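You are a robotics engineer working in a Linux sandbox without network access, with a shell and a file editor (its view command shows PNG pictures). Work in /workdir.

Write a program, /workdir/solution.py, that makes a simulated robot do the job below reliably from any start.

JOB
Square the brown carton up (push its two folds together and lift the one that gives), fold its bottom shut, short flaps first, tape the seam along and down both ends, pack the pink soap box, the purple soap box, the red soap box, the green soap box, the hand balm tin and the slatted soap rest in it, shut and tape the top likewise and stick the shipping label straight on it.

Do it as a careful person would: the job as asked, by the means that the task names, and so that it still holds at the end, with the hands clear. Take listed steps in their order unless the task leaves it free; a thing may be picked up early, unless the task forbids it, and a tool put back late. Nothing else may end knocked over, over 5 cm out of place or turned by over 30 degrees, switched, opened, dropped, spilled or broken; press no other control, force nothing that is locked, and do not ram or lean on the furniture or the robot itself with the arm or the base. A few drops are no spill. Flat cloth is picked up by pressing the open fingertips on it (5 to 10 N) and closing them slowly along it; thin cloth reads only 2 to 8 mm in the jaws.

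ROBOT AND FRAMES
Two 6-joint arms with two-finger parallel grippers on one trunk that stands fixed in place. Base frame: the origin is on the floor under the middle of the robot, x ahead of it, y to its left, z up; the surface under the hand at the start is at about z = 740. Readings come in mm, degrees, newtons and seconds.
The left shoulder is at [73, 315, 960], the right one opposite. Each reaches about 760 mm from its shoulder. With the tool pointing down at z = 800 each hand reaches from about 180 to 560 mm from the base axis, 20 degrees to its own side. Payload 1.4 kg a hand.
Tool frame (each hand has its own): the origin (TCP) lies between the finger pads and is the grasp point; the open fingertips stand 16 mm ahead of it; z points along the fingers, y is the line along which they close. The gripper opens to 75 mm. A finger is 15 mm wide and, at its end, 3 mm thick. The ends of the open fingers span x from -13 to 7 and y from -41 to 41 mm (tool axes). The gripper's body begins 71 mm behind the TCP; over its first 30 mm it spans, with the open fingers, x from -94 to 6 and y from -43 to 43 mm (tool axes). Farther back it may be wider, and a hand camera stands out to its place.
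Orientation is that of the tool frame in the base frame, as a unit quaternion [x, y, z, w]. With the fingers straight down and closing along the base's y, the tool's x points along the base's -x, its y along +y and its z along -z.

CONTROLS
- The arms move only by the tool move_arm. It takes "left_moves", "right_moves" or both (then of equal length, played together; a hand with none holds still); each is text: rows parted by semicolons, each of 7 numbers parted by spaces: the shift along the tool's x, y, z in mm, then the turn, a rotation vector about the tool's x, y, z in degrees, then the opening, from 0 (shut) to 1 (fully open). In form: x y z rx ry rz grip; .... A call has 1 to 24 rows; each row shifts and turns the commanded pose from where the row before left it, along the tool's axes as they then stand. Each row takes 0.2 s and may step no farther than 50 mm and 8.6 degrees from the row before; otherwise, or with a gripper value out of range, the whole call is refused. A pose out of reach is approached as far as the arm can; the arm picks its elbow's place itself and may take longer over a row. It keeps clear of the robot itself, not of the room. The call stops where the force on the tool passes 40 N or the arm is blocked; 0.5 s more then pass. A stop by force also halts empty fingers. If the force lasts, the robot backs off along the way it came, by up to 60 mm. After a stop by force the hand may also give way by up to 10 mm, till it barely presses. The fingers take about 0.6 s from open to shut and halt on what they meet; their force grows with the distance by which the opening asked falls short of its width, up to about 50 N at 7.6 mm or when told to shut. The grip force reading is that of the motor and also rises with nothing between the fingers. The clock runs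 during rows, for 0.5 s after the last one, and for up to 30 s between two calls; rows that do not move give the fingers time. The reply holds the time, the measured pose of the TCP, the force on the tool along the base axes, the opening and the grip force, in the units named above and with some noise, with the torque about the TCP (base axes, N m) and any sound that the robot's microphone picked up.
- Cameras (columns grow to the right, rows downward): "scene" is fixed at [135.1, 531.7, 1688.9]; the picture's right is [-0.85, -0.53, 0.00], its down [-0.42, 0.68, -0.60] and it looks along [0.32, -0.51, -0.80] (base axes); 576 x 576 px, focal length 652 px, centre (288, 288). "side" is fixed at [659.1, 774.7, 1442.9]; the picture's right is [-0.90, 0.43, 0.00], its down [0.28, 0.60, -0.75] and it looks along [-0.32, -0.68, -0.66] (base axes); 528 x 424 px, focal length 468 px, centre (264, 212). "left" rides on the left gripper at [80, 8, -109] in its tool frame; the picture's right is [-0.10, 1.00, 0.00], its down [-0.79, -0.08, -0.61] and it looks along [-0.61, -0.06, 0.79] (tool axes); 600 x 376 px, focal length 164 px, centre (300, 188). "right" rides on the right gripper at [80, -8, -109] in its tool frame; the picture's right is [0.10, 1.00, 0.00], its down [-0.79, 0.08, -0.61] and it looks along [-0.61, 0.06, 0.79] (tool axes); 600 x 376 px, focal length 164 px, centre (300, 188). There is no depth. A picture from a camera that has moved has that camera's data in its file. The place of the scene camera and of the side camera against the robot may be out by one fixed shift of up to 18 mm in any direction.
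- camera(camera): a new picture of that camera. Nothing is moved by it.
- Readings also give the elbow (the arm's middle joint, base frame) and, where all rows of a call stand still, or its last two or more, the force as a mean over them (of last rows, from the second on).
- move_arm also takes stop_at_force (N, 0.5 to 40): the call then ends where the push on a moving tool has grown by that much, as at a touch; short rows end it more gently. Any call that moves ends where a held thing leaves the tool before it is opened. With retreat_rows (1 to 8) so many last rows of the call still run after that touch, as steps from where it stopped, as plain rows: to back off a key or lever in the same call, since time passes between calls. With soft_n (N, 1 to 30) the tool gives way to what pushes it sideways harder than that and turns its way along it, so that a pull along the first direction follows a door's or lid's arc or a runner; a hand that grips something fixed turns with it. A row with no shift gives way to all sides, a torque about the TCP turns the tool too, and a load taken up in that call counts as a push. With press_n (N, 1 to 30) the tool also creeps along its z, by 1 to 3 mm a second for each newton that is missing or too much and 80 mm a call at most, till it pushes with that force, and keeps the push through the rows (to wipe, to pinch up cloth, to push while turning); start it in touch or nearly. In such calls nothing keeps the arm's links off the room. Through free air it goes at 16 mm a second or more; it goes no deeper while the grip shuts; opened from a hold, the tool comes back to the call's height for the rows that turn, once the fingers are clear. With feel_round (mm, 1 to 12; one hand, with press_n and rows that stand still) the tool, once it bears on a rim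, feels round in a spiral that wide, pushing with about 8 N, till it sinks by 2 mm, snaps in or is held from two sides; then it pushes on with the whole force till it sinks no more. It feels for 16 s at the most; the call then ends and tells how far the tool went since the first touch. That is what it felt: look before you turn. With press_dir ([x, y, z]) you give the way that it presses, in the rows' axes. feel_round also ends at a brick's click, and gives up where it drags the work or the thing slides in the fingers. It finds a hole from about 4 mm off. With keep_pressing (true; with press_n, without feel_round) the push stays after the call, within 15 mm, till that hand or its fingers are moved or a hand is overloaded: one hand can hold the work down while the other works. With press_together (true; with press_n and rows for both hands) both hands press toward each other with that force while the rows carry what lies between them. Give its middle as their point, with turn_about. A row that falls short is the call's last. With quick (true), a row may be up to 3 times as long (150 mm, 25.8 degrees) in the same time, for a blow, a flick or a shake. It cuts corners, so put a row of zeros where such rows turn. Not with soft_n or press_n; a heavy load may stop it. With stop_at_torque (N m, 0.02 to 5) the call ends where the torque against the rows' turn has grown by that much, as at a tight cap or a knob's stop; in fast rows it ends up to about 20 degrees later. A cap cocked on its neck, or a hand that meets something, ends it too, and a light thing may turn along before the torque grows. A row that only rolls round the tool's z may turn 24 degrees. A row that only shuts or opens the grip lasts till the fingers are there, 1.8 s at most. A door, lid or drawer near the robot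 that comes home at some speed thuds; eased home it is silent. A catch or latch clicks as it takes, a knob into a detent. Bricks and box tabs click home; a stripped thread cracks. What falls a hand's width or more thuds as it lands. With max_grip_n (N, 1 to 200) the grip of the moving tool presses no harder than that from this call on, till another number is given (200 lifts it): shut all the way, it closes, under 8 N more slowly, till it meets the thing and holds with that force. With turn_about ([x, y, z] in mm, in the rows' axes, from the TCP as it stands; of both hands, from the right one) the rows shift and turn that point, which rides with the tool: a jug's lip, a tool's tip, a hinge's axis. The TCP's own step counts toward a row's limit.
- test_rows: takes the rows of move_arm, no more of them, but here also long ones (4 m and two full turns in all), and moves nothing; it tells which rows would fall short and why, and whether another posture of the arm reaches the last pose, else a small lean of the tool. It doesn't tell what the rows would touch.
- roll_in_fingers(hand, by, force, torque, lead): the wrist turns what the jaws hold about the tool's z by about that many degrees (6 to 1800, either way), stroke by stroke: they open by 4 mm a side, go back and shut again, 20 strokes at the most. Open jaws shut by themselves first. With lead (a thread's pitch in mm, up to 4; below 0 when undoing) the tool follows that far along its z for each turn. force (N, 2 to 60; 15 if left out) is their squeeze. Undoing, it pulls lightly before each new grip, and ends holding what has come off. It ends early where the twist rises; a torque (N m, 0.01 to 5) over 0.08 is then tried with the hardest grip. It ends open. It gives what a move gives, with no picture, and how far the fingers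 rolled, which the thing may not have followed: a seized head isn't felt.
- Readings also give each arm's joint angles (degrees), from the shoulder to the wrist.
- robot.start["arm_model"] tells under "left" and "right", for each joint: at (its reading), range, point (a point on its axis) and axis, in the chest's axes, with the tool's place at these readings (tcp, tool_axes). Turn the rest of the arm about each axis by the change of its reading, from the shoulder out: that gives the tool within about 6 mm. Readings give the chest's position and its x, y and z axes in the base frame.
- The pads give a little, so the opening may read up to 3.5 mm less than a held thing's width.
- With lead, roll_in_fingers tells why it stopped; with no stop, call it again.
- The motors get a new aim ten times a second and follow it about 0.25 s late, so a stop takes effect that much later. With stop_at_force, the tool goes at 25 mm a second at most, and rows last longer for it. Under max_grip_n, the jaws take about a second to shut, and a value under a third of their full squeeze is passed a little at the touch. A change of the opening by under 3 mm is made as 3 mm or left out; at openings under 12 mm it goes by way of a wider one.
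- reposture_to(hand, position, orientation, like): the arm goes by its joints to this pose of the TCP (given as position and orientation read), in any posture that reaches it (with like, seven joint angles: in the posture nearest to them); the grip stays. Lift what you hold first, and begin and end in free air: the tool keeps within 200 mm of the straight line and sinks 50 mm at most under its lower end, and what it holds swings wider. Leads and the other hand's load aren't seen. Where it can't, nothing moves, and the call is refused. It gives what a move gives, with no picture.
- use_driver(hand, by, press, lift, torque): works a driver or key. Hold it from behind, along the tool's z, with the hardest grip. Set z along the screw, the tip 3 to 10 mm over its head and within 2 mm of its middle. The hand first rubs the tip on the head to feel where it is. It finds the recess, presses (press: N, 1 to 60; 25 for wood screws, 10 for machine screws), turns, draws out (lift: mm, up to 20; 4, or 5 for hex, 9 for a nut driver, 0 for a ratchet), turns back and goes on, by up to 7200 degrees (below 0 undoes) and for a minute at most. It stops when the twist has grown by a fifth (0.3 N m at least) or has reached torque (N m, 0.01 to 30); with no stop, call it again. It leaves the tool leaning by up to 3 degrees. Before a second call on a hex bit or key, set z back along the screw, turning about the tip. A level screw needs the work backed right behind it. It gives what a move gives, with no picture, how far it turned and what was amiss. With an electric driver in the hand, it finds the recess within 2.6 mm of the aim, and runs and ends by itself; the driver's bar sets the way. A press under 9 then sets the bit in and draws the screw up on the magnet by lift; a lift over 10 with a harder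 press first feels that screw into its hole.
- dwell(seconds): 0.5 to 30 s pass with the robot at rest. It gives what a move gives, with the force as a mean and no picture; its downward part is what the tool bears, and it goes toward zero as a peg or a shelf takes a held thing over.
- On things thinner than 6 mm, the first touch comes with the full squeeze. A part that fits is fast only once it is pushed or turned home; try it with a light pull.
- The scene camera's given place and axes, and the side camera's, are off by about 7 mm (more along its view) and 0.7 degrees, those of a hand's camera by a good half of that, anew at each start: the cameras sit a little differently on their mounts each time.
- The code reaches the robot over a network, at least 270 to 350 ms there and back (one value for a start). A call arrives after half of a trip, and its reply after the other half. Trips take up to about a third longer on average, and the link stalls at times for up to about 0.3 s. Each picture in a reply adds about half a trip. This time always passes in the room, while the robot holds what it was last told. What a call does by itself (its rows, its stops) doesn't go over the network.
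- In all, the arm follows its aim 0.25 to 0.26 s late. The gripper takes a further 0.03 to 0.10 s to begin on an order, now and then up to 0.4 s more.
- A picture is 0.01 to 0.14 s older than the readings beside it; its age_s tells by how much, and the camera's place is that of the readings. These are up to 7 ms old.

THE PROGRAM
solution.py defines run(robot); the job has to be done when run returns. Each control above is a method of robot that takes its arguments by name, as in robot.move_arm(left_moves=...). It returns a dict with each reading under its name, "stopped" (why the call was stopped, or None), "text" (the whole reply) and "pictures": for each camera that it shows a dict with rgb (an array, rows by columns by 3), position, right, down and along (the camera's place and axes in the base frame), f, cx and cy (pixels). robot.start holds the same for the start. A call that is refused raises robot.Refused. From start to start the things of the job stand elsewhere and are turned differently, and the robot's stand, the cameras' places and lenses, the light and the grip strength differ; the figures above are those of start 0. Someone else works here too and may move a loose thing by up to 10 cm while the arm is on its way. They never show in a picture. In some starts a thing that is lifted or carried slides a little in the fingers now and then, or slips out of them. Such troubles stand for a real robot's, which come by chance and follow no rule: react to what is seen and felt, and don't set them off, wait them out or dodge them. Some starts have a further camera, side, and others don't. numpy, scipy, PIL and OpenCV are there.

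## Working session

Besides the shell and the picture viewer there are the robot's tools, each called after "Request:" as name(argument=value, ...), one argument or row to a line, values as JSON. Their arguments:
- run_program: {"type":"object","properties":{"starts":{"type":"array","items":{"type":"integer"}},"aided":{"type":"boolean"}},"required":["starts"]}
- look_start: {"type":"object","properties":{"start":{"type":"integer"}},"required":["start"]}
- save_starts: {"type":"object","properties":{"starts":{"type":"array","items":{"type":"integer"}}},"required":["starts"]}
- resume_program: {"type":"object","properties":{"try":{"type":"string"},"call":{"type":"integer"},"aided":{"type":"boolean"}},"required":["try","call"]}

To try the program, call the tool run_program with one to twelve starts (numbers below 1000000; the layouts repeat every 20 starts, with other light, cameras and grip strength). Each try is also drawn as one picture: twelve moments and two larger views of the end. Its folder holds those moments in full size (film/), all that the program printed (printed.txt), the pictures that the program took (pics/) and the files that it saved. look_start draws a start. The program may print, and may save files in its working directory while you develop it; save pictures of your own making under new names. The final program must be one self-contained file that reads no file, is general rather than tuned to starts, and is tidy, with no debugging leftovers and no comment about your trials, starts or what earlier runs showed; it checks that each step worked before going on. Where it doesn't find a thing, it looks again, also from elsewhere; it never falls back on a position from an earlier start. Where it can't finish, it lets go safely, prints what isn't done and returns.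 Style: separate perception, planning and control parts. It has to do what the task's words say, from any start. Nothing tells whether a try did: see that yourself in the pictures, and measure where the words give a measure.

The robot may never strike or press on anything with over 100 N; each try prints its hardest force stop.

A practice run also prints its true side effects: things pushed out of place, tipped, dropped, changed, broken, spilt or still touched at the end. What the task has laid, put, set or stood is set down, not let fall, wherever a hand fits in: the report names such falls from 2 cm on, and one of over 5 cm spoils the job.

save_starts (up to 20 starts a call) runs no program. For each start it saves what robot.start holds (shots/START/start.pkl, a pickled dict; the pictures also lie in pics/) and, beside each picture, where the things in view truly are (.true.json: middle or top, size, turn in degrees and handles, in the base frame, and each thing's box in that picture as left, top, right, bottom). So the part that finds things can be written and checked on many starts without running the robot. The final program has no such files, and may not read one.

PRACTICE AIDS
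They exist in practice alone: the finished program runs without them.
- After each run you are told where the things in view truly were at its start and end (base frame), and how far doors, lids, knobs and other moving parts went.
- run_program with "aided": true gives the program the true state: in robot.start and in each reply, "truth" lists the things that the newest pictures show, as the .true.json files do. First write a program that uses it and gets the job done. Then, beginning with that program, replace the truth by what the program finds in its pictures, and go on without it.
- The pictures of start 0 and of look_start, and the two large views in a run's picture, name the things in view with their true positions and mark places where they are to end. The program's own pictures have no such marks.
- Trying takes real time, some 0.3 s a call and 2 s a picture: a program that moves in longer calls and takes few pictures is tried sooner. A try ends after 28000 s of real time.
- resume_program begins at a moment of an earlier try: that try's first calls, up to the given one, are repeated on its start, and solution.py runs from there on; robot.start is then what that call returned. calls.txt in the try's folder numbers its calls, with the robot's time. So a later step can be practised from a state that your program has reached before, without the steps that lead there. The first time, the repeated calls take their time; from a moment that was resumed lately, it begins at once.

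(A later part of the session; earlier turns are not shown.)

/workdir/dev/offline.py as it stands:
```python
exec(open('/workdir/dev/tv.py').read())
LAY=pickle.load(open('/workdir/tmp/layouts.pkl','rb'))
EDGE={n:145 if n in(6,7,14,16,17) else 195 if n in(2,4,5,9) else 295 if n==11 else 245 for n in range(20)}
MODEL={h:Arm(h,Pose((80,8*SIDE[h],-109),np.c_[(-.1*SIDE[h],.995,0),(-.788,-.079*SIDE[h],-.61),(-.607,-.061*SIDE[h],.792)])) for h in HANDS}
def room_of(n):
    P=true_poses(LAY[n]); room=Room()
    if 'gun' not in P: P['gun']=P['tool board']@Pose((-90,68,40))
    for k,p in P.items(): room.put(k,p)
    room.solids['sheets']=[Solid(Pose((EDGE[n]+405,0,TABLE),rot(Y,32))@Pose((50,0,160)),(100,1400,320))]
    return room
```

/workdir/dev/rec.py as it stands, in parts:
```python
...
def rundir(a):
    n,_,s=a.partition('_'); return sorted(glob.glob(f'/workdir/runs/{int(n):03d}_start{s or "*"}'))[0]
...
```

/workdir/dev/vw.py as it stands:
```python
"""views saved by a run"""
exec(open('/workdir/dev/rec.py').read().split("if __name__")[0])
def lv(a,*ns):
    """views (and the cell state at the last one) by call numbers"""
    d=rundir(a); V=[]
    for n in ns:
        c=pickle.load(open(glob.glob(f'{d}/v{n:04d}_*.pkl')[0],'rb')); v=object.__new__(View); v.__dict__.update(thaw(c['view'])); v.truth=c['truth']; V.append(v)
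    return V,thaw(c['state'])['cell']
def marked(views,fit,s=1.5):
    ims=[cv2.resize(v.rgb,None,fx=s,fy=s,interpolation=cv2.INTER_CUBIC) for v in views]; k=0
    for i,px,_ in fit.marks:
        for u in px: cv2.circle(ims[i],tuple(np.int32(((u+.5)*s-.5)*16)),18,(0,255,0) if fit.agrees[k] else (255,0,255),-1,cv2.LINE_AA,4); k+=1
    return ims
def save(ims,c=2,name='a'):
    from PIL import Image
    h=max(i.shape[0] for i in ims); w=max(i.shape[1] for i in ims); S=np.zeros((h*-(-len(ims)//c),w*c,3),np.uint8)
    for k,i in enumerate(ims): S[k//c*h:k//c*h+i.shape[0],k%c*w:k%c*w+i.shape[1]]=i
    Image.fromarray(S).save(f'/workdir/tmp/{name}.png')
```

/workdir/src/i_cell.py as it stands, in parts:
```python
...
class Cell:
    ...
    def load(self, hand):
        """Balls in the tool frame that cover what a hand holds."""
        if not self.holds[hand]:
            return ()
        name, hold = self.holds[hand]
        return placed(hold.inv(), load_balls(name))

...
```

View /workdir/tmp/a.png

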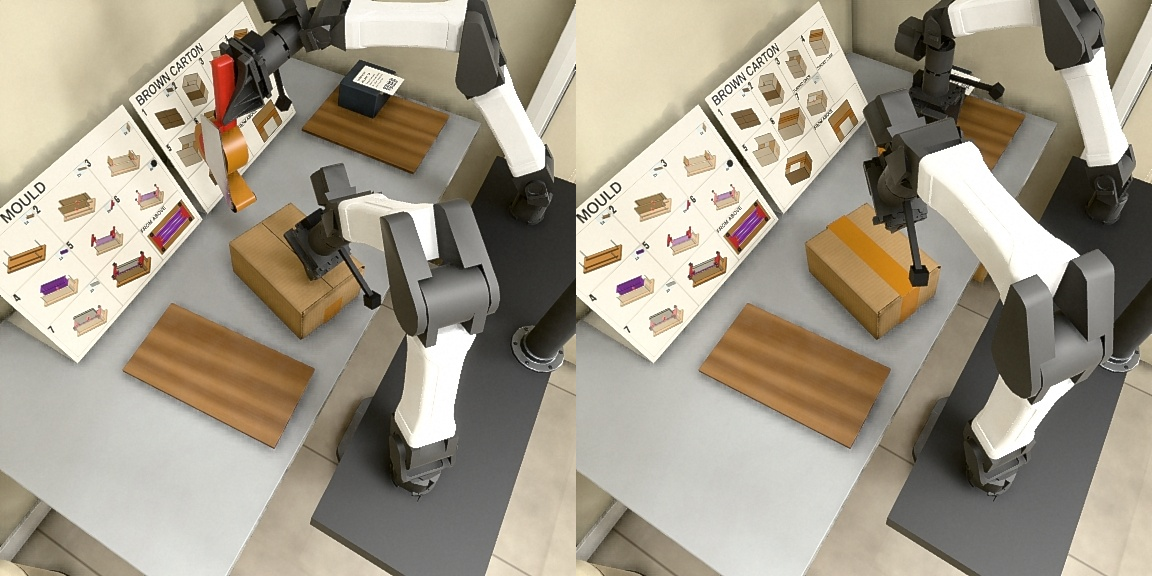

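```bash
cd /workdir; cat > tmp/t.py <<'E'
exec(open('/workdir/dev/vw.py').read())
V,c=lv('91_130',486,543,550,560)
for v in V:
    print({k:{a:b for a,b in t.items() if a!='box'} for k,t in (v.truth or {}).items() if any(q in k for q in ('tool','gun','label','feed','disp'))})
save([v.rgb for v in V])
E
python3 tmp/t.py
```

```text
{'shipping label': {'name': 'shipping label', 'centre': [521.0, -592.0, 826.0], 'size': [76.0, 114.0, 0.0], 'yaw': -90.0, 'tilt': 0, 'foot_top_z': [825.0, 827.0]}, 'red tape gun': {'name': 'red tape gun', 'centre': [374.0, -454.0, 780.0], 'size': [307.0, 125.0, 58.0], 'yaw': -94.0, 'tilt': 0, 'foot_top_z': [751.0, 809.0], 'handles': [[363.0, -360.0, 780.0]]}, 'packing tool board': {'name': 'packing tool board', 'centre': [486.0, -529.0, 745.0], 'size': [250.0, 320.0, 11.0], 'yaw': -90.0, 'tilt': 0, 'foot_top_z': [740.0, 751.0]}}
{'shipping label': {'name': 'shipping label', 'centre': [521.0, -592.0, 826.0], 'size': [76.0, 114.0, 0.0], 'yaw': -90.0, 'tilt': 0, 'foot_top_z': [825.0, 827.0]}, 'red tape gun': {'name': 'red tape gun', 'centre': [370.0, -447.0, 780.0], 'size': [307.0, 125.0, 58.0], 'yaw': -93.0, 'tilt': 0, 'foot_top_z': [751.0, 809.0], 'handles': [[358.0, -352.0, 780.0]]}, 'packing tool board': {'name': 'packing tool board', 'centre': [486.0, -529.0, 745.0], 'size': [250.0, 320.0, 11.0], 'yaw': -90.0, 'tilt': 0, 'foot_top_z': [740.0, 751.0]}, 'label feeder': {'name': 'label feeder', 'centre': [547.0, -592.0, 788.0], 'size': [120.0, 118.0, 75.0], 'yaw': -90.0, 'tilt': 0, 'foot_top_z': [751.0, 826.0]}}
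{'shipping label': {'name': 'shipping label', 'centre': [521.0, -592.0, 826.0], 'size': [76.0, 114.0, 0.0], 'yaw': -90.0, 'tilt': 0, 'foot_top_z': [825.0, 827.0]}, 'red tape gun': {'name': 'red tape gun', 'centre': [370.0, -447.0, 780.0], 'size': [307.0, 125.0, 58.0], 'yaw': -93.0, 'tilt': 0, 'foot_top_z': [751.0, 809.0], 'handles': [[358.0, -352.0, 780.0]]}, 'packing tool board': {'name': 'packing tool board', 'centre': [486.0, -529.0, 745.0], 'size': [250.0, 320.0, 11.0], 'yaw': -90.0, 'tilt': 0, 'foot_top_z': [740.0, 751.0]}}
{'shipping label': {'name': 'shipping label', 'centre': [521.0, -592.0, 826.0], 'size': [76.0, 114.0, 0.0], 'yaw': -90.0, 'tilt': 0, 'foot_top_z': [825.0, 827.0]}, 'red tape gun': {'name': 'red tape gun', 'centre': [504.0, -337.0, 769.0], 'size': [307.0, 125.0, 58.0], 'yaw': 0.0, 'tilt': 0, 'foot_top_z': [740.0, 798.0], 'handles': [[410.0, -354.0, 769.0]]}, 'packing tool board': {'name': 'packing tool board', 'centre': [486.0, -529.0, 745.0], 'size': [250.0, 320.0, 11.0], 'yaw': -90.0, 'tilt': 0, 'foot_top_z': [740.0, 751.0]}}
```

View /workdir/tmp/a.png

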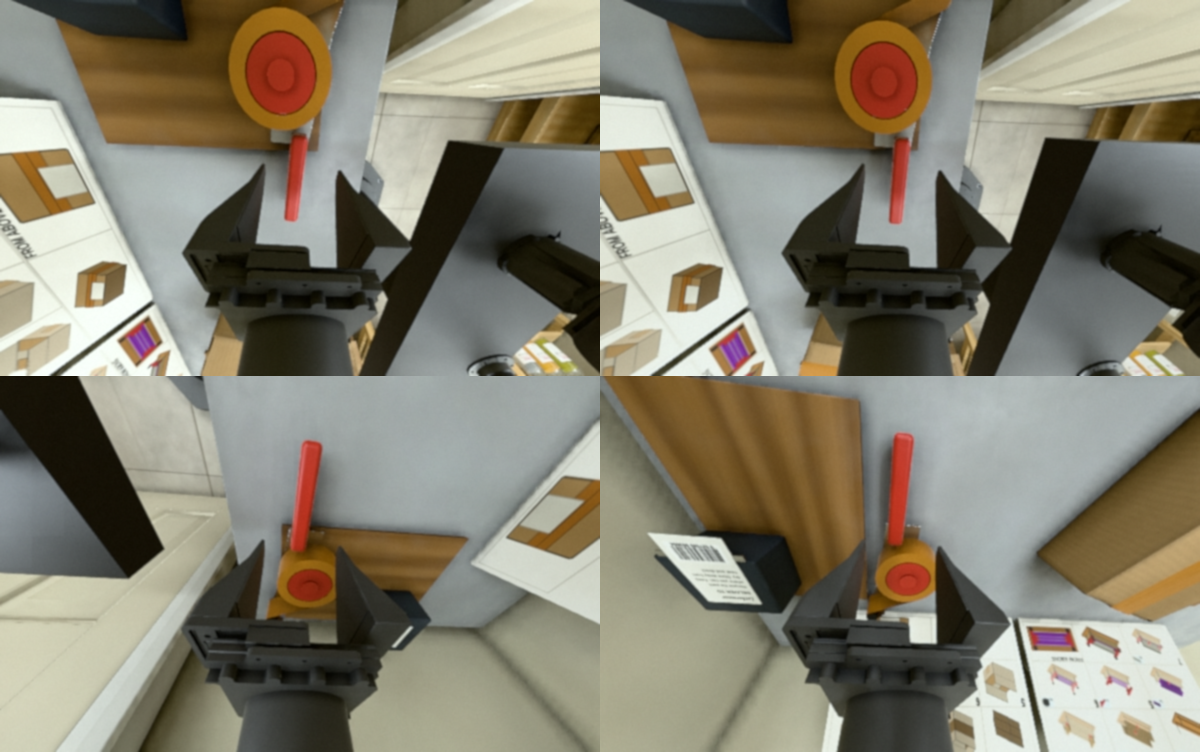

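```bash
cd /workdir; cat > tmp/t.py <<'E'
exec(open('/workdir/dev/vw.py').read())
d=rundir('91_130'); last=None
for f in sorted(glob.glob(d+'/v0*.pkl')):
    c=pickle.load(open(f,'rb')); t=c['truth'] or {}
    row={k[:12]:(t[k]['centre'],t[k]['yaw']) for k in ('packing tool board','red tape gun','shipping label') if k in t}
    if row and row!=last: print(f[-11:],row)
    last=row or last
E
python3 tmp/t.py; ./lg 91 130 | grep "^==" | head -12
```

```text
v0003_r.pkl {'red tape gun': ([508.0, -336.0, 780.0], -1.0), 'shipping lab': ([542.0, -474.0, 826.0], -91.0)}
v0005_r.pkl {'packing tool': ([508.0, -412.0, 745.0], -91.0), 'red tape gun': ([508.0, -336.0, 780.0], -1.0), 'shipping lab': ([542.0, -474.0, 826.0], -91.0)}
v0007_r.pkl {'red tape gun': ([508.0, -336.0, 780.0], -1.0), 'shipping lab': ([542.0, -474.0, 826.0], -91.0)}
v0009_r.pkl {'shipping lab': ([542.0, -474.0, 826.0], -91.0)}
v0020_l.pkl {'packing tool': ([508.0, -412.0, 745.0], -91.0), 'red tape gun': ([508.0, -336.0, 780.0], -1.0), 'shipping lab': ([542.0, -474.0, 826.0], -91.0)}
v0024_l.pkl {'shipping lab': ([542.0, -474.0, 826.0], -91.0)}
v0026_l.pkl {'red tape gun': ([508.0, -336.0, 780.0], -1.0), 'shipping lab': ([542.0, -474.0, 826.0], -91.0)}
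v0028_l.pkl {'shipping lab': ([542.0, -474.0, 826.0], -91.0)}
v0039_l.pkl {'red tape gun': ([508.0, -336.0, 780.0], -1.0), 'shipping lab': ([542.0, -474.0, 826.0], -91.0)}
v0071_l.pkl {'shipping lab': ([542.0, -474.0, 826.0], -91.0)}
v0169_r.pkl {'packing tool': ([508.0, -412.0, 745.0], -91.0), 'red tape gun': ([508.0, -336.0, 780.0], -1.0), 'shipping lab': ([542.0, -474.0, 826.0], -91.0)}
v0179_r.pkl {'packing tool': ([486.0, -529.0, 745.0], -90.0), 'red tape gun': ([379.0, -457.0, 780.0], -96.0), 'shipping lab': ([521.0, -592.0, 826.0], -90.0)}
v0191_l.pkl {'red tape gun': ([615.0, -107.0, 1101.0], 176.0), 'shipping lab': ([521.0, -592.0, 826.0], -90.0)}
v0241_r.pkl {'packing tool': ([486.0, -529.0, 745.0], -90.0), 'red tape gun': ([374.0, -454.0, 780.0], -94.0), 'shipping lab': ([521.0, -592.0, 826.0], -90.0)}
v0244_l.pkl {'shipping lab': ([521.0, -592.0, 826.0], -90.0)}
v0305_l.pkl {'red tape gun': ([374.0, -454.0, 780.0], -94.0), 'shipping lab': ([521.0, -592.0, 826.0], -90.0)}
v0310_l.pkl {'shipping lab': ([521.0, -592.0, 826.0], -90.0)}
v0486_r.pkl {'packing tool': ([486.0, -529.0, 745.0], -90.0), 'red tape gun': ([374.0, -454.0, 780.0], -94.0), 'shipping lab': ([521.0, -592.0, 826.0], -90.0)}
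v0494_l.pkl {'red tape gun': ([614.0, -37.0, 1021.0], 84.0), 'shipping lab': ([521.0, -592.0, 826.0], -90.0)}
v0543_r.pkl {'packing tool': ([486.0, -529.0, 745.0], -90.0), 'red tape gun': ([370.0, -447.0, 780.0], -93.0), 'shipping lab': ([521.0, -592.0, 826.0], -90.0)}
v0546_l.pkl {'shipping lab': ([521.0, -592.0, 826.0], -90.0)}
v0550_r.pkl {'packing tool': ([486.0, -529.0, 745.0], -90.0), 'red tape gun': ([370.0, -447.0, 780.0], -93.0), 'shipping lab': ([521.0, -592.0, 826.0], -90.0)}
v0560_r.pkl {'packing tool': ([486.0, -529.0, 745.0], -90.0), 'red tape gun': ([504.0, -337.0, 769.0], 0.0), 'shipping lab': ([521.0, -592.0, 826.0], -90.0)}
== 0 survey [0] t=0.0 real 0
== 1 square_up [36] t=94.3 real 90
== 2 stand_up [73] t=160.2 real 176
== 3 overbend_short_flaps [89] t=191.1 real 210
== 4 fold_over_short_flaps [111] t=226.4 real 256
== 5 turn_to_tape [129] t=263.0 real 306
== 6 fold_long_flaps [148] t=296.3 real 355
== 7 fetch_gun [167] t=331.3 real 397
== 8 tape_seam [180] t=356.3 real 430
== 9 turn_on_end [246] t=483.4 real 639
== 10 turn_top_up [265] t=514.9 real 676
== 11 move_to_fold [284] t=546.6 real 711
```

```bash
cd /workdir; python3 dev/rec.py 91_130 166 180 r; ./lg 91 130 "== 7" | head -12; ls runs/091_start130/film; cat > tmp/t.py <<'E'
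exec(open('/workdir/dev/vw.py').read())
V,c=lv('91_130',169,179)
from PIL import Image
d=rundir('91_130')
save([v.rgb for v in V]+[np.array(Image.open(d+'/'+x)) for x in('s0140_t35.jpg','s0196_shut.jpg')])
E
python3 tmp/t.py; sed -n 1,117p src/h_arms.py
```

```text
167 r t331.3 [364.2 -80.6 348. ] aim+ [0.2 0.8 2.9] F [ 1.6 -0.4  0.5] w 0.0 
168 r t334.4 [ 434.5 -349.3  127.5] aim+ [-1.1 -2.   2.5] F [2.3 1.  0.7] w 65.0 
170 r t336.6 [ 434.8 -348.1   62.3] aim+ [ 0.3 -1.2  2.8] F [-0.4  0.1  0.7] w 65.0 
171 r t339.4 [ 435.7 -347.8   20.4] aim+ [-0.2 -2.6  2.4] F [-0.9  0.1  1. ] w 65.0 
172 r t340.7 [ 435.6 -348.4   19.9] aim+ [-0.1 -1.9  2.9] F [-0.5  1.3  2.1] w 21.7 
173 r t343.0 [ 436.5 -348.6  126.8] aim+ [ 6.  -0.5  6.1] F [-2.5  0.2 -5.2] w 21.7 
174 r t347.9 [ 371.7 -382.1  128.2] aim+ [ 3.1 -5.5  3.4] F [ 2.2 -0.6 -4.2] w 21.7 
175 r t349.5 [ 369.9 -390.2   34.5] aim+ [5.4 2.5 1.8] F [-2.1  1.4  4. ] w 22.0 
176 r t351.2 [ 370.4 -381.9   23. ] aim+ [ 1.8 -1.  -3.1] F [-5.9 -1.5 19.2] w 22.0 
177 r t352.9 [ 371.8 -381.3   16.8] aim+ [ 0.4 -1.6  3. ] F [1.3 0.1 0. ] w 65.0 
178 r t354.4 [ 372.2 -382.7  125.3] aim+ [ 0.  -0.1  4.5] F [ 1.  -0.3 -0.7] w 65.0 
180 r t356.3 [ 372.4 -382.8  125.6] aim+ [-0.2 -0.   4.3] F [ 0.8 -0.5  0.1] w 65.0 
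#### 091_start130
== 7 fetch_gun [167] t=331.3 real 397
 regrasp at (374,-363,-95.0) 1.00
 gun (415,-349,-0.9) z40 up1 sure 0.69 err [0.2 3 0.1] z40
 gun (370,-360,-94.9) z40 up1 sure 0.75 err [-1.7 3.3 1.1] z40
== 8 tape_seam [180] t=356.3 real 430
 gun (370,-361,-94.4) z40 up1 sure 0.78 err [-2.3 1.7 1.6] z40
 standing (434,-21,65.5) flaps [56 52 87 86] sh 88.8 sure 0.73
 [191] TRUE (434,-24,64.1) z131 up[-57 0 0.1] flaps 52 53 94 92 shear None
 [192] seen [0.8 -153.5 37.3] sure 0.54 roller [-0.5 -150.4 43.1] true [-3.7 -150.9 39.1] handle in hand [4.3 2.8 -1.2] F [-1.7 2.4 -5.3] w21.7
 holds at [1.5 68.3 -8.6]
 [196] TRUE shut (432,-26,64.1) z131 up[-57 -0 -0.1] flaps 90 90 94 92 shear 87.6
00_0s.png
01_158s.png
02_411s.png
03_494s.png
04_696s.png
05_838s.png
06_969s.png
07_990s.png
08_1001s.png
09_1008s.png
10_1101s.png
11_1136s.png
# --------------------------------------------------------------------------------------
# Control: the arms
# --------------------------------------------------------------------------------------
class Trouble(Exception):
    """A step didn't work."""


class Arms:
    """Moves the hands through true poses in the base frame and keeps their readings."""

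    def __init__(self, robot):
        self.robot = robot
        self.reading = robot.start
        self.heard = []
        self.told = {hand: self.read_pose(hand) for hand in HANDS}
        self.opening = {hand: min(self.width(hand), FULL_OPENING) for hand in HANDS}
        self.model = {hand: Arm(hand, self.told[hand].inv() @ camera_pose(robot.start["pictures"][hand]))
                      for hand in HANDS}

    def read_pose(self, hand):
        turn = Rotation.from_quat(self.reading[hand + "_orientation"])
        return Pose(self.reading[hand + "_position"], turn.as_matrix())

    def pose(self, hand):
        return self.model[hand].true(self.read_pose(hand))

    def aim(self, hand):
        return self.model[hand].true(self.told[hand])

    def tip(self, hand):
        return self.pose(hand)(0, 0, FINGERTIP)

    def force(self, hand):
        return vec(*self.reading[hand + "_ft_force"])

    def width(self, hand):
        return self.reading[hand + "_gripper_width"]

    def balls(self, hand):
        return arm_balls(hand, self.pose(hand), self.width(hand))

    def move(self, ways, openings=None, step=40.0, turn=8.0, **options):
        """Leads each hand through its pose or list of poses, in time with the other.
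        False if it ended early at a touch that the options asked for."""
        ways = {hand: [self.model[hand].to_read(pose) for pose in ([way] if isinstance(way, Pose) else way)]
                for hand, way in ways.items()}
        self.opening.update(openings or {})
        rows = {hand: [] for hand in ways}
        last = dict(self.told)
        for goals in zip(*ways.values()):
            legs = [(hand, last[hand], goal) for hand, goal in zip(ways, goals)]
            count = max(max(np.linalg.norm(b.p - a.p) / step, np.linalg.norm(rotvec(a.R.T @ b.R)) / turn)
                        for _, a, b in legs)
            count = max(1, math.ceil(count - 1e-6))
            for hand, a, b in legs:
                rows[hand] += [a.toward(b, (i + 1) / count) for i in range(count)]
                last[hand] = b
        for first in range(0, len(next(iter(rows.values()))), 24):
            moves = {hand + "_moves": self._rows(hand, rows[hand][first:first + 24]) for hand in ways}
            self._take(self.robot.move_arm(**moves, **options))
            if self.reading["stopped"]:
                if "stop_at_force" in options:
                    self.resync(*ways)
                    return False
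                self.resync(*HANDS)
                raise Trouble(f"a move ended early ({self.reading['stopped']})")
            for hand in ways:
                if f"{hand} hand out of reach" in self.reading["text"]:
                    meant = self.told[hand]
                    self.resync(hand)
                    if apart(meant, self.told[hand]) > 35:
                        raise Trouble(f"the {hand} hand can't reach that far")
        return True

    def go(self, hand, way, opening=None, **options):
        return self.move({hand: way}, None if opening is None else {hand: opening}, **options)

    def approach(self, hand, near, goal, **options):
        """Goes to goal by way of near, making up for as much as the soft arm misses near by."""
        self.go(hand, near, **options)
        self.go(hand, goal.shifted(near.p - self.pose(hand).p), **options)

    def grip(self, hand, opening, **options):
        self.opening[hand] = opening
        self._take(self.robot.move_arm(**{hand + "_moves": self._rows(hand, [self.told[hand]])}, **options))
        return self.width(hand)

    def dwell(self, seconds):
        self._take(self.robot.dwell(seconds=seconds))

    def resync(self, *hands):
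        """Takes where the hands are for what they were told: true after a stop and in free air."""
        for hand in hands:
            self.told[hand] = self.read_pose(hand)

    def take_for_aim(self, hand, pose):
        self.told[hand] = self.model[hand].to_read(pose)

    def picture(self, hand):
        return self.robot.camera(camera=hand)["pictures"][hand]

    def _take(self, reading):
        self.reading = reading
        for line in reading["text"].splitlines():
            if line.startswith("heard:"):
                self.heard += [sound.strip() for sound in line[6:].split(",")]

    def _rows(self, hand, poses):
        rows = []
        for pose in poses:
            leg = self.told[hand].inv() @ pose
            numbers = (*leg.p, *rotvec(leg.R), self.opening[hand] / FULL_OPENING)
            rows.append(" ".join(f"{number:.4f}" for number in numbers))
            self.told[hand] = pose
        return ";".join(rows)
```

View /workdir/tmp/a.png

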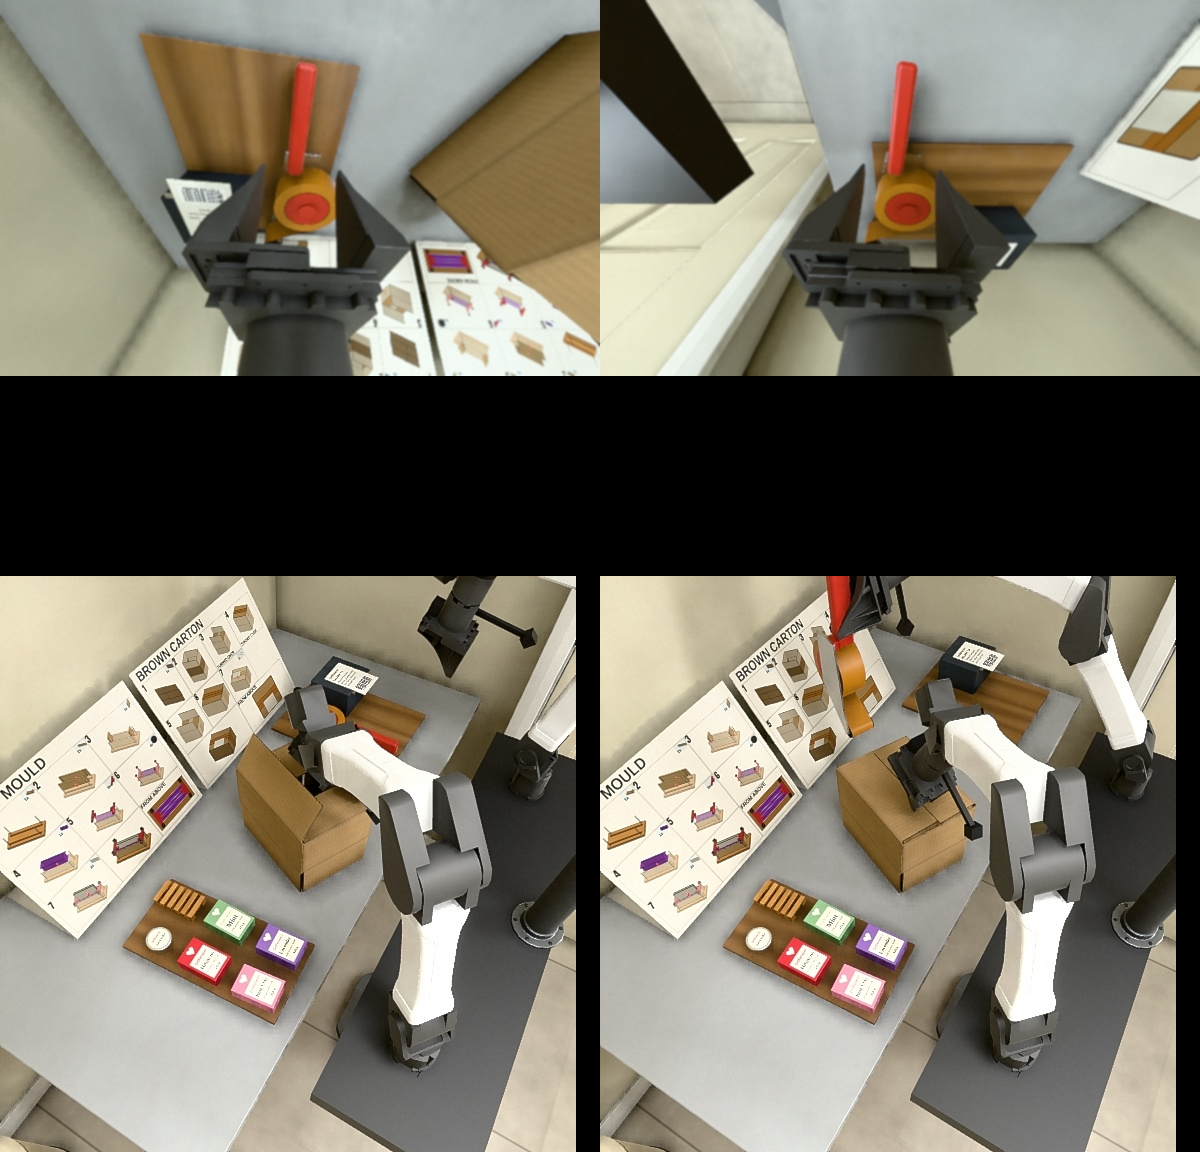

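```bash
cd /workdir; cat src/y_dev.py | sed -n 1,127p; cat rs; cat mk; cat src/f_plan.py
```

```text
# ---------------- development hooks ----------------
import pickle, time, traceback, glob, os
np.set_printoptions(precision=1,suppress=True,linewidth=250)
class D: f=None; n=0; seen={}; all={}; nv=0; step=''; aided=False; cell=None
def log(*a):
    if D.f is None: D.f=open('log.txt','w')
    print(*a,file=D.f,flush=True)
def fp(P): return f"({P.p[0]:.0f},{P.p[1]:.0f},{P.yaw:.1f})"
def freeze(o):
    if isinstance(o,dict): return {k:freeze(v) for k,v in o.items()}
    if type(o) in (list,tuple): return type(o)(freeze(v) for v in o)
    if type(o).__name__ in ('Pose','Solid','Room','Carton','CartonOnEnd','Arm','View'): return {'__c':type(o).__name__,**freeze(o.__dict__)}
    return o
def thaw(o):
    if isinstance(o,dict):
        d={k:thaw(v) for k,v in o.items() if k!='__c'}
        if '__c' not in o: return d
        x=object.__new__(globals()[o['__c']]); x.__dict__.update(d); return x
    if type(o) in (list,tuple): return type(o)(thaw(v) for v in o)
    return o
def state(c): return freeze(dict(cell={k:v for k,v in c.__dict__.items() if k not in('arms','plan')},told=c.arms.told,opening=c.arms.opening,model=c.arms.model,n=D.n,all=D.all))
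def keep_view(v):
    pickle.dump(dict(view=freeze({k:x for k,x in v.__dict__.items()}),truth=D.seen,step=D.step,state=state(D.cell)),open(f'v{D.n:04d}_{v.hand[0]}.pkl','wb'))
class Spy:
    def __init__(s,r): s.r=r; s.start=r.start; s.Refused=r.Refused
    def __getattr__(s,k):
        def call(**kw):
            r=getattr(s.r,k)(**kw); D.n+=1
            if k=='camera':
                D.seen={t['name']:t for t in r.get('truth',[])}; D.all.update(D.seen)
            else:
                a=D.cell.arms
                with open('rec.pkl','ab') as f: pickle.dump(dict(n=D.n,step=D.step,aim={h:(a.told[h].p,a.told[h].R) for h in HANDS},**{q:v for q,v in r.items() if q not in('pictures','truth')}),f)
                extra=[l for l in r['text'].split('\n') if not l.startswith(('time_s','left_','right_','chest','stops so far','head pan','left joints','right joints'))]
                extra=[e for e in extra if not e.startswith('heard: rip') or 'snap' in e]
                if extra and 'stop_at_force' not in kw: log(f'   TEXT[{D.n}]',[e[:160] for e in extra])
            return r
        return call
def true_carton(T):
    A=[];B=[]
    for w,(y,z) in {'front':(0,-81.7),'back':(0,81.7),'left':(111.7,0),'right':(-111.7,0)}.items():
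        t=T.get('brown carton' if w=='front' else f'brown carton {w} wall')
        if t: A.append((0,y,z)); B.append(t['centre'])
        for e,k in (('bottom',-1),('top',1)):
            t=T.get(f'brown carton {w} {e} flap')
            if t: A.append((k*(46.5 if y else 50.5),y,z)); B.append(t['pivot'])
    A=np.array(A,float);B=np.array(B,float)
    if len(A)<3: return None
    R=Rotation.align_vectors(B-B.mean(0),A-A.mean(0))[0].as_matrix(); return Pose(B.mean(0)-R@A.mean(0),R)
def truth(cell,tag,cam='scene'):
    """log the true carton; with a tag a scene picture is taken first"""
    if not D.aided: return
    if tag is not None:
        r=cell.arms.robot.camera(camera=cam)
        if tag: cv2.imwrite(f's{D.n:04d}_{tag}.jpg',r['pictures'][cam]['rgb'][...,::-1])
    T=D.seen; C=true_carton(T); lw=T.get('brown carton left wall',{}).get('now'); txt=''
    if C is not None and lw is not None and lw<75 or C is None:
        t=T.get('brown carton'); txt=f"front {t['centre']} {wrap(t['yaw']+90,180)}" if t else ''
    else:
        yaw=wrap(heading(C.R[:,1])-90,180) if abs(C.R[2,1])<.7 else heading(C.R[:,2])
        txt=f"({C.p[0]:.0f},{C.p[1]:.0f},{yaw:.1f}) z{C.p[2]-TABLE:.0f} up{C.R[2]*57}"
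        if cell.carton is not None and abs(C.R[2,0])>.9:
            W=upright(C.p,cell.carton.place.yaw+wrap(yaw-cell.carton.place.yaw,180)).inv(); fl=['?']*4
            for k,t in T.items():
                if 'flap' in k and 'carton' in k:
                    p=W.apply(t['pivot'])
                    if p[2]>0: fl[int(p[0]>0) if abs(p[0])>abs(p[1]) else 2+int(p[1]>0)]=f"{t['now']:.0f}"
            txt+=' flaps '+' '.join(fl)
        else: txt+=' '+' '.join(f"{''.join(w[0] for w in k[13:].split()).upper()}={t['now']:.0f}" for k,t in T.items() if 'flap' in k and 'carton' in k and abs(t['now'])>2 and abs(t['now']-90)>2)
    log(f"      [{D.n}] TRUE {tag or ''} {txt} shear {lw}")
def true_pose(n,T=None):
    T=T or D.seen; t=T.get({'gun':'red tape gun','feeder':'shipping label'}.get(n,n))
    if not t: return None
    if n=='gun': return upright(t['handles'][0],t['yaw'])
    return upright(t['centre'],t['yaw']+(0 if 'rest' in n else 90))
def true_error(n,P):
    T=true_pose(n)
    return '' if T is None else f"err {np.r_[P.p[:2]-T.p[:2],wrap(P.yaw-T.yaw,180)]} z{T.p[2]-TABLE:.0f}"
def log_gun(cell,tag,pic=''):
    a=cell.arms; G=a.pose('right')@cell.holds['right'][1].inv(); W=cell.carton.place.shifted(Z*cell.carton.top).inv(); txt=''
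    if D.aided:
        r=a.robot.camera(camera='scene'); t=D.seen.get('red tape gun')
        if pic: cv2.imwrite(f's{D.n:04d}_{pic}.jpg',r['pictures']['scene']['rgb'][...,::-1])
        if t:
            h=vec(*t['handles'][0]); R=Rotation.align_vectors([unit(t['centre']-h),G.R[:,2]],[unit(vec(94.3,17.2,0)),Z],weights=[100,1])[0].as_matrix()
            txt=f"true {W.apply(Pose(h,R).apply(ROLLER))} handle in hand {G.inv().apply(h)}"
    log(f"   [{D.n}] {tag} roller {W.apply(G.apply(ROLLER))} {txt} F {W.R@a.force('right')} w{a.width('right')}")
def log_label(cell,tag,L):
    a=cell.arms; txt=''
    if D.aided:
        cell.view('right'); r=a.robot.camera(camera='scene'); t=D.all.get('shipping label'); cv2.imwrite(f's{D.n:04d}_{tag}.jpg',r['pictures']['scene']['rgb'][...,::-1])
        if t: txt=f"label {L.inv().apply(t['centre'])} yaw {wrap(t['yaw']+90-L.yaw,180):.1f} tilt {t['tilt']} z {t['foot_top_z']}"
    log(f"   [{D.n}] {tag} tip {L.inv().apply(a.tip('right'))} w{a.width('right')} {txt}")
def log_things(cell):
    o=[]
    for n,k,f in (('gun','red tape gun',lambda t:(t['handles'][0],t['yaw'])),('feeder','shipping label',lambda t:(t['centre'],t['yaw']+90)),('carton','brown carton',lambda t:(t['centre'],t['yaw']+90))):
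        if k in D.all: p,y=f(D.all[k]); P=cell.room.poses[n]; o.append(f"{n} {fp(P)} err {np.r_[P.p[:2]-p[:2],wrap(P.yaw-y,180)]}")
    log('  ',*o)
def log_tight(cell,hand,goal,opening,held):
    for tag,P in (('from',cell.arms.pose(hand)),('to',goal)):
        B=np.vstack([arm_balls(hand,P,max(cell.arms.width(hand),opening or 0)),placed(P,held)])
        g,n=min((Solids(s).gap(B),n) for n,s in cell.room.solids.items() if s)
        if g<10: log(f"   tight {tag} {hand} {n} {g:.0f} {traceback.extract_stack()[-3].name}")
def log_trouble(cell,e):
    if type(e) is SystemError: raise e
    log(f'!! [{D.n}]',repr(e)[:170],[f"{f.name}:{f.lineno}" for f in traceback.extract_tb(e.__traceback__)[1:-1]]); truth(cell,'trouble')
def run(robot):
    D.aided='truth' in robot.start; first=0; ck=None
    if robot.start['time_s']>1:
        ck=pickle.load(open(FROM,'rb'))
        Arms.__init__=lambda s,r:s.__dict__.update(robot=r,reading=r.start,heard=[],**{k:thaw(ck[k]) for k in('told','opening','model')})
    cell=D.cell=Cell(Spy(robot))
    if ck:
        cell.__dict__.update(thaw(ck['cell'])); cell.carton_may_be=[]; cell.carton and (cell.carton.__dict__.setdefault('taped',False),cell.carton.__dict__.setdefault('contents',{}),[cell.carton.__dict__.setdefault(k,v) for k,v in Carton(Pose(),1).__dict__.items()]); cell.shear=None if ck['next']>2 else cell.shear; cell.plan.room=cell.room; first=ck['next']; D.n=ck['n']; D.all=ck['all']
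    t0=time.time()
    try:
        for i,step in enumerate(STEPS[:globals().get('UPTO',99)]):
            if i<first: continue
            D.step=step.__name__; log(f"== {i} {D.step} [{D.n}] t={cell.arms.reading['time_s']} real {time.time()-t0:.0f}")
            if not do(cell,step): log('!! GAVE UP'); clear_up(cell); return
            cell.arms.dwell(.5); r=cell.arms.reading
            pickle.dump(dict(state(cell),next=i+1,at=r['left_position']),open(f"ck_{i:02d}_{r['time_s']:.1f}.pkl",'wb'))
        log(f"== END [{D.n}] t={cell.arms.reading['time_s']} real {time.time()-t0:.0f}")
    except Exception as e:
        log(f'!! [{D.n}]',repr(e),[f"{f.name}:{f.lineno}" for f in traceback.extract_tb(e.__traceback__)[1:]]); truth(cell,'fail')
#!/bin/bash
# ./rs RUN_START STEP [extra python]: dev build that resumes at step STEP (number); prints the try and the call
cd /workdir; r=${1%_*}; s=${1#*_}; d=runs/$(printf %03d $((10#$r)))_start$s
f=$(ls $d/ck_$(printf %02d $(($2-1)))_*.pkl | tail -1)
./mk "FROM='/workdir/$f'
$3"; python3 -c "import pickle;print('${d#runs/}',pickle.load(open('$f','rb'))['n'])"
#!/bin/bash
# ./mk [python line]: dev build;  ./mk final: the program alone
cd /workdir
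if [ "$1" = final ]; then cat src/[a-x]_*.py | grep -v '#DEV' > solution.py; else (cat src/[a-x]_*.py src/y_dev.py; echo "$1") > solution.py; fi
python3 -m py_compile solution.py
# --------------------------------------------------------------------------------------
# Planning: ways through the room
# --------------------------------------------------------------------------------------
def route(arm, start, goal, opening, obstacles, other_arm, held=(), room_wanted=22.0):
    """Poses from start to goal that keep the arm and what it holds (balls in the tool frame) clear,
    and by how many mm the best way found falls short of that."""

    def gap(q):
        pose = arm.at(q)
        if arm.margin(pose) < -1:
            return -99.0
        balls = np.vstack([arm_balls(arm.hand, pose, opening), placed(pose, held)])
        return min(obstacles.gap(balls), ball_gap(balls, other_arm) - 15)

    q0, q1 = arm.joints(start), arm.joints(goal)
    gap0, gap1 = gap(q0), gap(q1)
    chance = np.random.default_rng(0)
    best, least = None, np.inf
    for trial in range(400):
        spread = vec(12, 14, 14, 14, 8, 8) * min(1.8, 0.4 + trial / 40)
        parts = np.sort(chance.uniform(0, 1, 0 if trial == 0 else 1 if trial < 80 else 2))
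        vias = [np.clip(q0 + (q1 - q0) * t + chance.normal(size=6) * spread, JOINT_LOW + 5, JOINT_HIGH - 5)
                for t in parts]
        knots = [q0, *vias, q1]
        way = np.vstack([np.linspace(a, b, int(np.abs((b - a) * (1.5, 1.5, 1, 1, 1, 0.7)).max() / 6) + 2)[1:]
                         for a, b in zip(knots, knots[1:])])
        short = 0.0
        for i in chance.permutation(len(way)):
            wanted = min(room_wanted, gap0 - 1 + 4 * (i + 1), gap1 - 1 + 4 * (len(way) - 1 - i))
            short = max(short, wanted - gap(way[i]))
            if short >= least:
                break
        if short < least:
            best, least = way, short
        if least == 0:
            break
    return [arm.at(q) for q in best[:-1]] + [goal], least


def parked(hand):
    return tip_pose(vec(290, 350 * SIDE[hand], 1010), rot(Y, -12) @ DOWN)


def survey_poses(hand):
    """Views of the table from postures unlike enough to show all of an arm's errors."""
    postures = ((-24, -8, 100, 68, 0, -24), (-9, -9, 133, 22, 21, 42), (-3, 42, 75, 75, -43, 2),
                (-1, 7, 123, 79, -39, -81), (-57, -27, 160, -10, 6, -64), (-53, 22, 97, 68, 40, -37),
                (-61, 14, 110, 65, 25, 105))
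    mirror = vec(SIDE[hand], 1, 1, 1, SIDE[hand], SIDE[hand])
    return [arm_chain(hand, mirror * posture)[0] for posture in postures]
```

```bash
cd /workdir; cat src/i_cell.py src/m_run.py
```

```text
# --------------------------------------------------------------------------------------
# Control: moving and looking
# --------------------------------------------------------------------------------------
SURE, LIKELY, POSSIBLE = 0.55, 0.45, 0.3  # how much of an outline agrees with the pictures


def bears_out(pose, sure, expected, enough):
    """Whether a finding is sure, or else is good enough for a thing that lies where it was expected."""
    return sure >= SURE or (sure >= enough and apart(pose, expected) < 10)


class Cell:
    """The robot at its bench, with what it knows of the things there."""

    def __init__(self, robot):
        self.arms, self.room = Arms(robot), Room()
        self.plan = Planner(self.arms.model, self.room)
        self.grey = dict.fromkeys(HANDS)
        self.carton = self.gun_home = None
        self.shear = None  # how far the carton is open, as long as it may be lying
        self.carton_may_be = []  # other attitudes that the present step may leave the carton in
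        self.sought = None  # the loose thing that a hand last went for
        self.holds = dict.fromkeys(HANDS)  # for each hand: the thing's name, and the tool's pose in its frame
        self.gripped = dict.fromkeys(HANDS, 0.0)  # and how wide the thing was in the fingers

    def load(self, hand):
        """Balls in the tool frame that cover what a hand holds."""
        if not self.holds[hand]:
            return ()
        name, hold = self.holds[hand]
        return placed(hold.inv(), load_balls(name))

    def balls(self, hand):
        return np.vstack([self.arms.balls(hand), placed(self.arms.pose(hand), self.load(hand))])

    def travel(self, hand, goal, opening=None):
        """Takes a hand to goal through free air."""
        arms, held = self.arms, self.load(hand)
        name, hold = self.holds[hand] or (None, None)

        def aim(pose):
            return with_gun(pose @ hold.inv(), hold) if name == "gun" else pose

        way, short = route(arms.model[hand], arms.pose(hand), goal, max(arms.width(hand), opening or 0),
                           self.room.obstacles(), self.balls(other(hand)), held)
        if short: log(f"   route {hand} short {short:.0f}")  #DEV
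        log_tight(self, hand, goal, opening, held)  #DEV
        if short > 20:
            raise Trouble(f"no free way for the {hand} hand")
        pace = {"step": 32, "turn": 6.5} if len(held) else {"step": 48, "turn": 8.5}
        arms.go(hand, [aim(pose) for pose in way], opening, **pace)
        if apart(arms.pose(hand), goal, 100) > 14:
            log(f"   astray {hand} {apart(arms.pose(hand), goal, 100):.0f}")  #DEV
            arms.take_for_aim(hand, aim(arms.pose(hand)))
            arms.go(hand, aim(goal))

    def park(self, *hands):
        for hand in hands:
            if apart(self.arms.pose(hand), parked(hand)) > 20:
                self.travel(hand, parked(hand))

    def view(self, hand):
        arms = self.arms
        in_the_way = np.vstack([arms.balls(other(hand)), placed(arms.pose(hand), self.load(hand))])
        view = View(arms.picture(hand), arms.model[hand], arms.width(hand), in_the_way, self.grey[hand])
        self.grey[hand] = view.grey
        keep_view(view)  #DEV
        return view

    def look(self, target, hands=HANDS, distance=340.0, elevation=50.0, bearing=45.0):
        for hand in hands:
            self.travel(hand, self.plan.look_pose(hand, target, distance, elevation, self.balls(other(hand)), bearing), 0)
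        return [self.view(hand) for hand in hands]

    def look_for(self, what, target, finder, hands=HANDS, distance=340.0, elevation=50.0):
        """Looks till finder(views, span) is sure: first near the target, then farther round and from elsewhere."""
        for span, farther, higher, bearing in ((NEARBY, 0, 0, 45), (135, 30, 20, 20), (180, 70, -10, 70)):
            views = self.look(target, hands, distance + farther, elevation + higher, bearing)
            if finder(views, span) or finder(views, span + 90):
                return views
        raise Trouble(f"the {what} can't be found")

    def confirm(self, name, finder, hands):
        """Looks from where the hands are whether a thing still stands where it was seen."""
        before, views = self.room.poses[name], [self.view(hand) for hand in hands]
        if not (finder(views, NEARBY, LIKELY) or finder(views, 135) or finder(views, NEARBY, POSSIBLE)):
            raise Trouble(f"the {name} isn't where it was")
        if apart(self.room.poses[name], before) > 18:
            self.sought = None
            raise Trouble(f"the {name} has been moved")
        return views

    def touch(self, hand, beyond):
        """Moves toward beyond till the hand touches something. Gives its pose there."""
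        self.arms.go(hand, beyond, stop_at_force=4)
        return self.arms.pose(hand)

    def pinch(self, hand, what, least, most, force=200):
        width = self.arms.grip(hand, 0, max_grip_n=force)
        if not least <= width <= most:
            raise Trouble(f"the {what} isn't in the fingers")
        return width

    def finder(self, name, strayed=False):
        """The finder for a thing of fixed shape. It keeps what it is sure of."""
        def note(views, span, enough=SURE):
            guess = self.room.poses[name]
            if name in GOODS:
                pose, sure = (find_strayed if strayed else find_item)(views, self.room, name, guess, span)
            else:
                pose, _, sure = find(views, SHAPES[name], guess, span, range(-span // 3, span // 3 + 1, 5),
                                     self.room.without("table", name))
            log(f"   {name} {fp(pose)} z{pose.p[2]-TABLE:.0f} up{pose.R[2,2]:.0f} sure {sure:.2f}", true_error(name, pose))  #DEV
            if sure >= SURE:
                self.room.put(name, pose)
            return bears_out(pose, sure, guess, enough)

        return note

    def look_for_thing(self, name):
        hand = "left" if name in GOODS else "right"
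        self.park(other(hand))
        self.look_for(name, self.room.poses[name].p, self.finder(name, strayed=True), [hand], 230, 65)

    def hold(self, hand, name, hold):
        self.holds[hand], self.gripped[hand] = (name, hold), self.arms.width(hand)
        self.room.remove(name)

    def has_lost(self, hand):
        """Whether what a hand held has slipped out of it."""
        told = f"({hand} hand): the held thing left the tool" in (self.arms.reading["stopped"] or "")
        return bool(self.holds[hand]) and (told or self.arms.width(hand) < self.gripped[hand] - 6)

    def release(self, hand, opening, place):
        """Opens the fingers on what they hold, which then lies at place."""
        name, _ = self.holds[hand]
        self.arms.grip(hand, opening)
        self.holds[hand] = None
        self.room.put(name, place)

    def note_carton(self, views, span, enough=SURE, standing=(), shears=()):
        """Keeps what fits best: one of the standing cartons, or the lying one opened to about one of the angles."""
        before, others, found = self.room.poses["carton"], self.room.without("table", "carton"), []
        for guess in standing:
            carton, sure = find_standing(views, guess, span, others)
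            log(f"   standing {type(guess).__name__[6:]} {fp(carton.place)} flaps {np.round(carton.flaps)} sh {carton.shear:.1f} sure {sure:.2f}")  #DEV
            found.append((sure, carton.place, functools.partial(self.set_standing, carton)))
        if shears:
            place, shear, sure = find_lying(views, before, shears, span, others)
            log(f"   lying {fp(place)} shear {shear:.0f} sure {sure:.2f}")  #DEV
            found.append((sure, place, functools.partial(self.set_lying, place, shear)))
        sure, place, keep = max(found, key=lambda result: result[0])
        if sure >= SURE:
            keep()
        truth(self, None)  #DEV
        return bears_out(place, sure, before, enough)

    def note_lying(self, views, span, enough=SURE):
        return self.note_carton(views, span, enough, shears=(self.shear,))

    def set_lying(self, place, shear):
        self.carton, self.shear = None, shear
        self.room.put("carton", place, lying_carton(place, shear))

    def note_standing(self, views, span, enough=SURE):
        return self.note_carton(views, span, enough, standing=[self.carton])

    def set_standing(self, carton):
        self.carton = carton
        self.room.put("carton", carton.place, carton.solids())
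        for name, place in carton.contents.items():
            self.room.put(name, carton.place @ place)

    def look_at_carton(self, *or_else):
        """Looks at the standing carton, which is as it was last set, or else like one of the others."""
        finder = functools.partial(self.note_carton, standing=[self.carton, *or_else])
        return self.look_for("carton", self.carton.place(0, 0, self.carton.middle + 30), finder)

    def look_at_flaps(self):
        self.look_at_carton()
        return self.carton.flaps# --------------------------------------------------------------------------------------
# Control: getting over troubles, and the job as a whole
# --------------------------------------------------------------------------------------
STEPS = [survey, square_up, stand_up, overbend_short_flaps, fold_over_short_flaps, turn_to_tape, fold_long_flaps,
         fetch_gun, tape_seam, turn_on_end, turn_top_up, move_to_fold, find_goods, *map(packing, GOODS),
         hold_and_fold_over, turn_to_tape, fold_long_flaps, tape_seam, return_gun, turn_to_label, stick_label]
TRIES = 5


def back_off(cell, hand):
    """Opens an empty hand, or one on the carton, and draws it back."""
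    arms = cell.arms
    if apart(arms.pose(hand), parked(hand)) > 20 and cell.room.obstacles().gap(arms.balls(hand)) < 45:
        arms.grip(hand, max(arms.width(hand), 25))
        with contextlib.suppress(Trouble):
            arms.go(hand, (arms.pose(hand) @ Pose(-65 * Z)).shifted(25 * Z), step=20)


def note_loss(cell, hand):
    """Expects what has slipped out of a hand to lie under the last stretch of its way."""
    name, hold = cell.holds[hand]
    taken, lost = cell.room.poses[name], cell.arms.pose(hand) @ hold.inv()
    print(f"The {name} slipped out of the fingers.")
    cell.release(hand, 30, taken.shifted((lost.p - taken.p) * (0.6, 0.6, 0)))
    if name == "label":
        cell.room.remove(name)


def free_hands(cell):
    """Takes the hands away from the work, and sets down what they hold, save the label.
    The gun goes first, while the left hand may still hold the carton against the pull of the tape."""
    for hand in [hand for hand in HANDS if cell.has_lost(hand)]:
        note_loss(cell, hand)
    if cell.holds["right"] and cell.holds["right"][0] == "gun":
        lay_gun(cell, cell.room.poses["gun"])
    for hand in HANDS:
        if not cell.holds[hand]:
            back_off(cell, hand)
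    if cell.holds["left"]:
        cell.arms.go("left", cell.arms.pose("left").shifted(40 * Z), step=20)
        set_aside(cell)
    cell.park(*HANDS)


def clear_up(cell):
    """Leaves the bench in order when the job can't be finished."""
    free_hands(cell)
    if cell.holds["right"]:
        back = cell.room.poses["feeder"].shifted(5 * Z) @ cell.holds["right"][1]
        cell.travel("right", back.shifted(70 * Z))
        cell.arms.go("right", back, step=10)
        cell.release("right", 20, cell.room.poses["feeder"])
        cell.arms.go("right", back @ Pose(-60 * Z), step=10)
    if cell.gun_home:
        return_gun(cell)
    cell.park("right")


def find_carton_anew(cell):
    """Finds the carton in whatever state a failed step has left it."""
    def note(views, span):
        guesses = cell.carton.variants() if cell.carton else []
        return cell.note_carton(views, span, standing=guesses + cell.carton_may_be,
                                shears=(FLAT_SHEAR, 20, 40, 65, 88) if cell.shear else ())

    cell.look_for("carton", cell.room.poses["carton"](0, 0, 80), note, distance=380)


def do(cell, step):
    """Does a step. Where it goes wrong, frees the hands, finds the things anew and tries again."""
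    cell.carton_may_be, cell.sought = [], None
    for attempt in range(TRIES):
        try:
            if attempt:
                free_hands(cell)
                if cell.sought:
                    cell.look_for_thing(cell.sought)
                if step is not survey:
                    find_carton_anew(cell)
            step(cell)
            return True
        except Exception as trouble:
            print(f"{title(step)}: {trouble}")
            log_trouble(cell, trouble)  #DEV
    return False


def title(step):
    return step.__name__.replace("_", " ")


def run(robot):
    cell = Cell(robot)
    for number, step in enumerate(STEPS):
        if not do(cell, step):
                clear_up(cell)
            print("Not done:", ", ".join(map(title, STEPS[number:])))
            return
    print("The carton is packed, taped and labelled.")
```

```bash
cd /workdir; ./rs 91_130 7 "
UPTO=8
_go=Arms.go
def gl(a,tag):
    r=a.robot.camera(camera='scene'); cv2.imwrite(f's{D.n:04d}_{tag}.jpg',r['pictures']['scene']['rgb'][...,::-1])
    log(D.n,a.pose('right').p,a.force('right'),{k[:9]:(t['centre'],t['yaw'],t['tilt'],t['foot_top_z']) for k,t in D.seen.items() if k in('red tape gun','packing tool board','shipping label')})
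def go(s,hand,way,opening=None,**o):
    if o.get('step')==32:
        gl(s,'a')
        for i in range(0,len(way),3):
            _go(s,hand,way[i:i+3],opening,**o); gl(s,'b')
        return True
    r=_go(s,hand,way,opening,**o)
    if D.cell.holds['right']: gl(s,'c')
    return r
Arms.go=go
"
```

```text
091_start130 167
```

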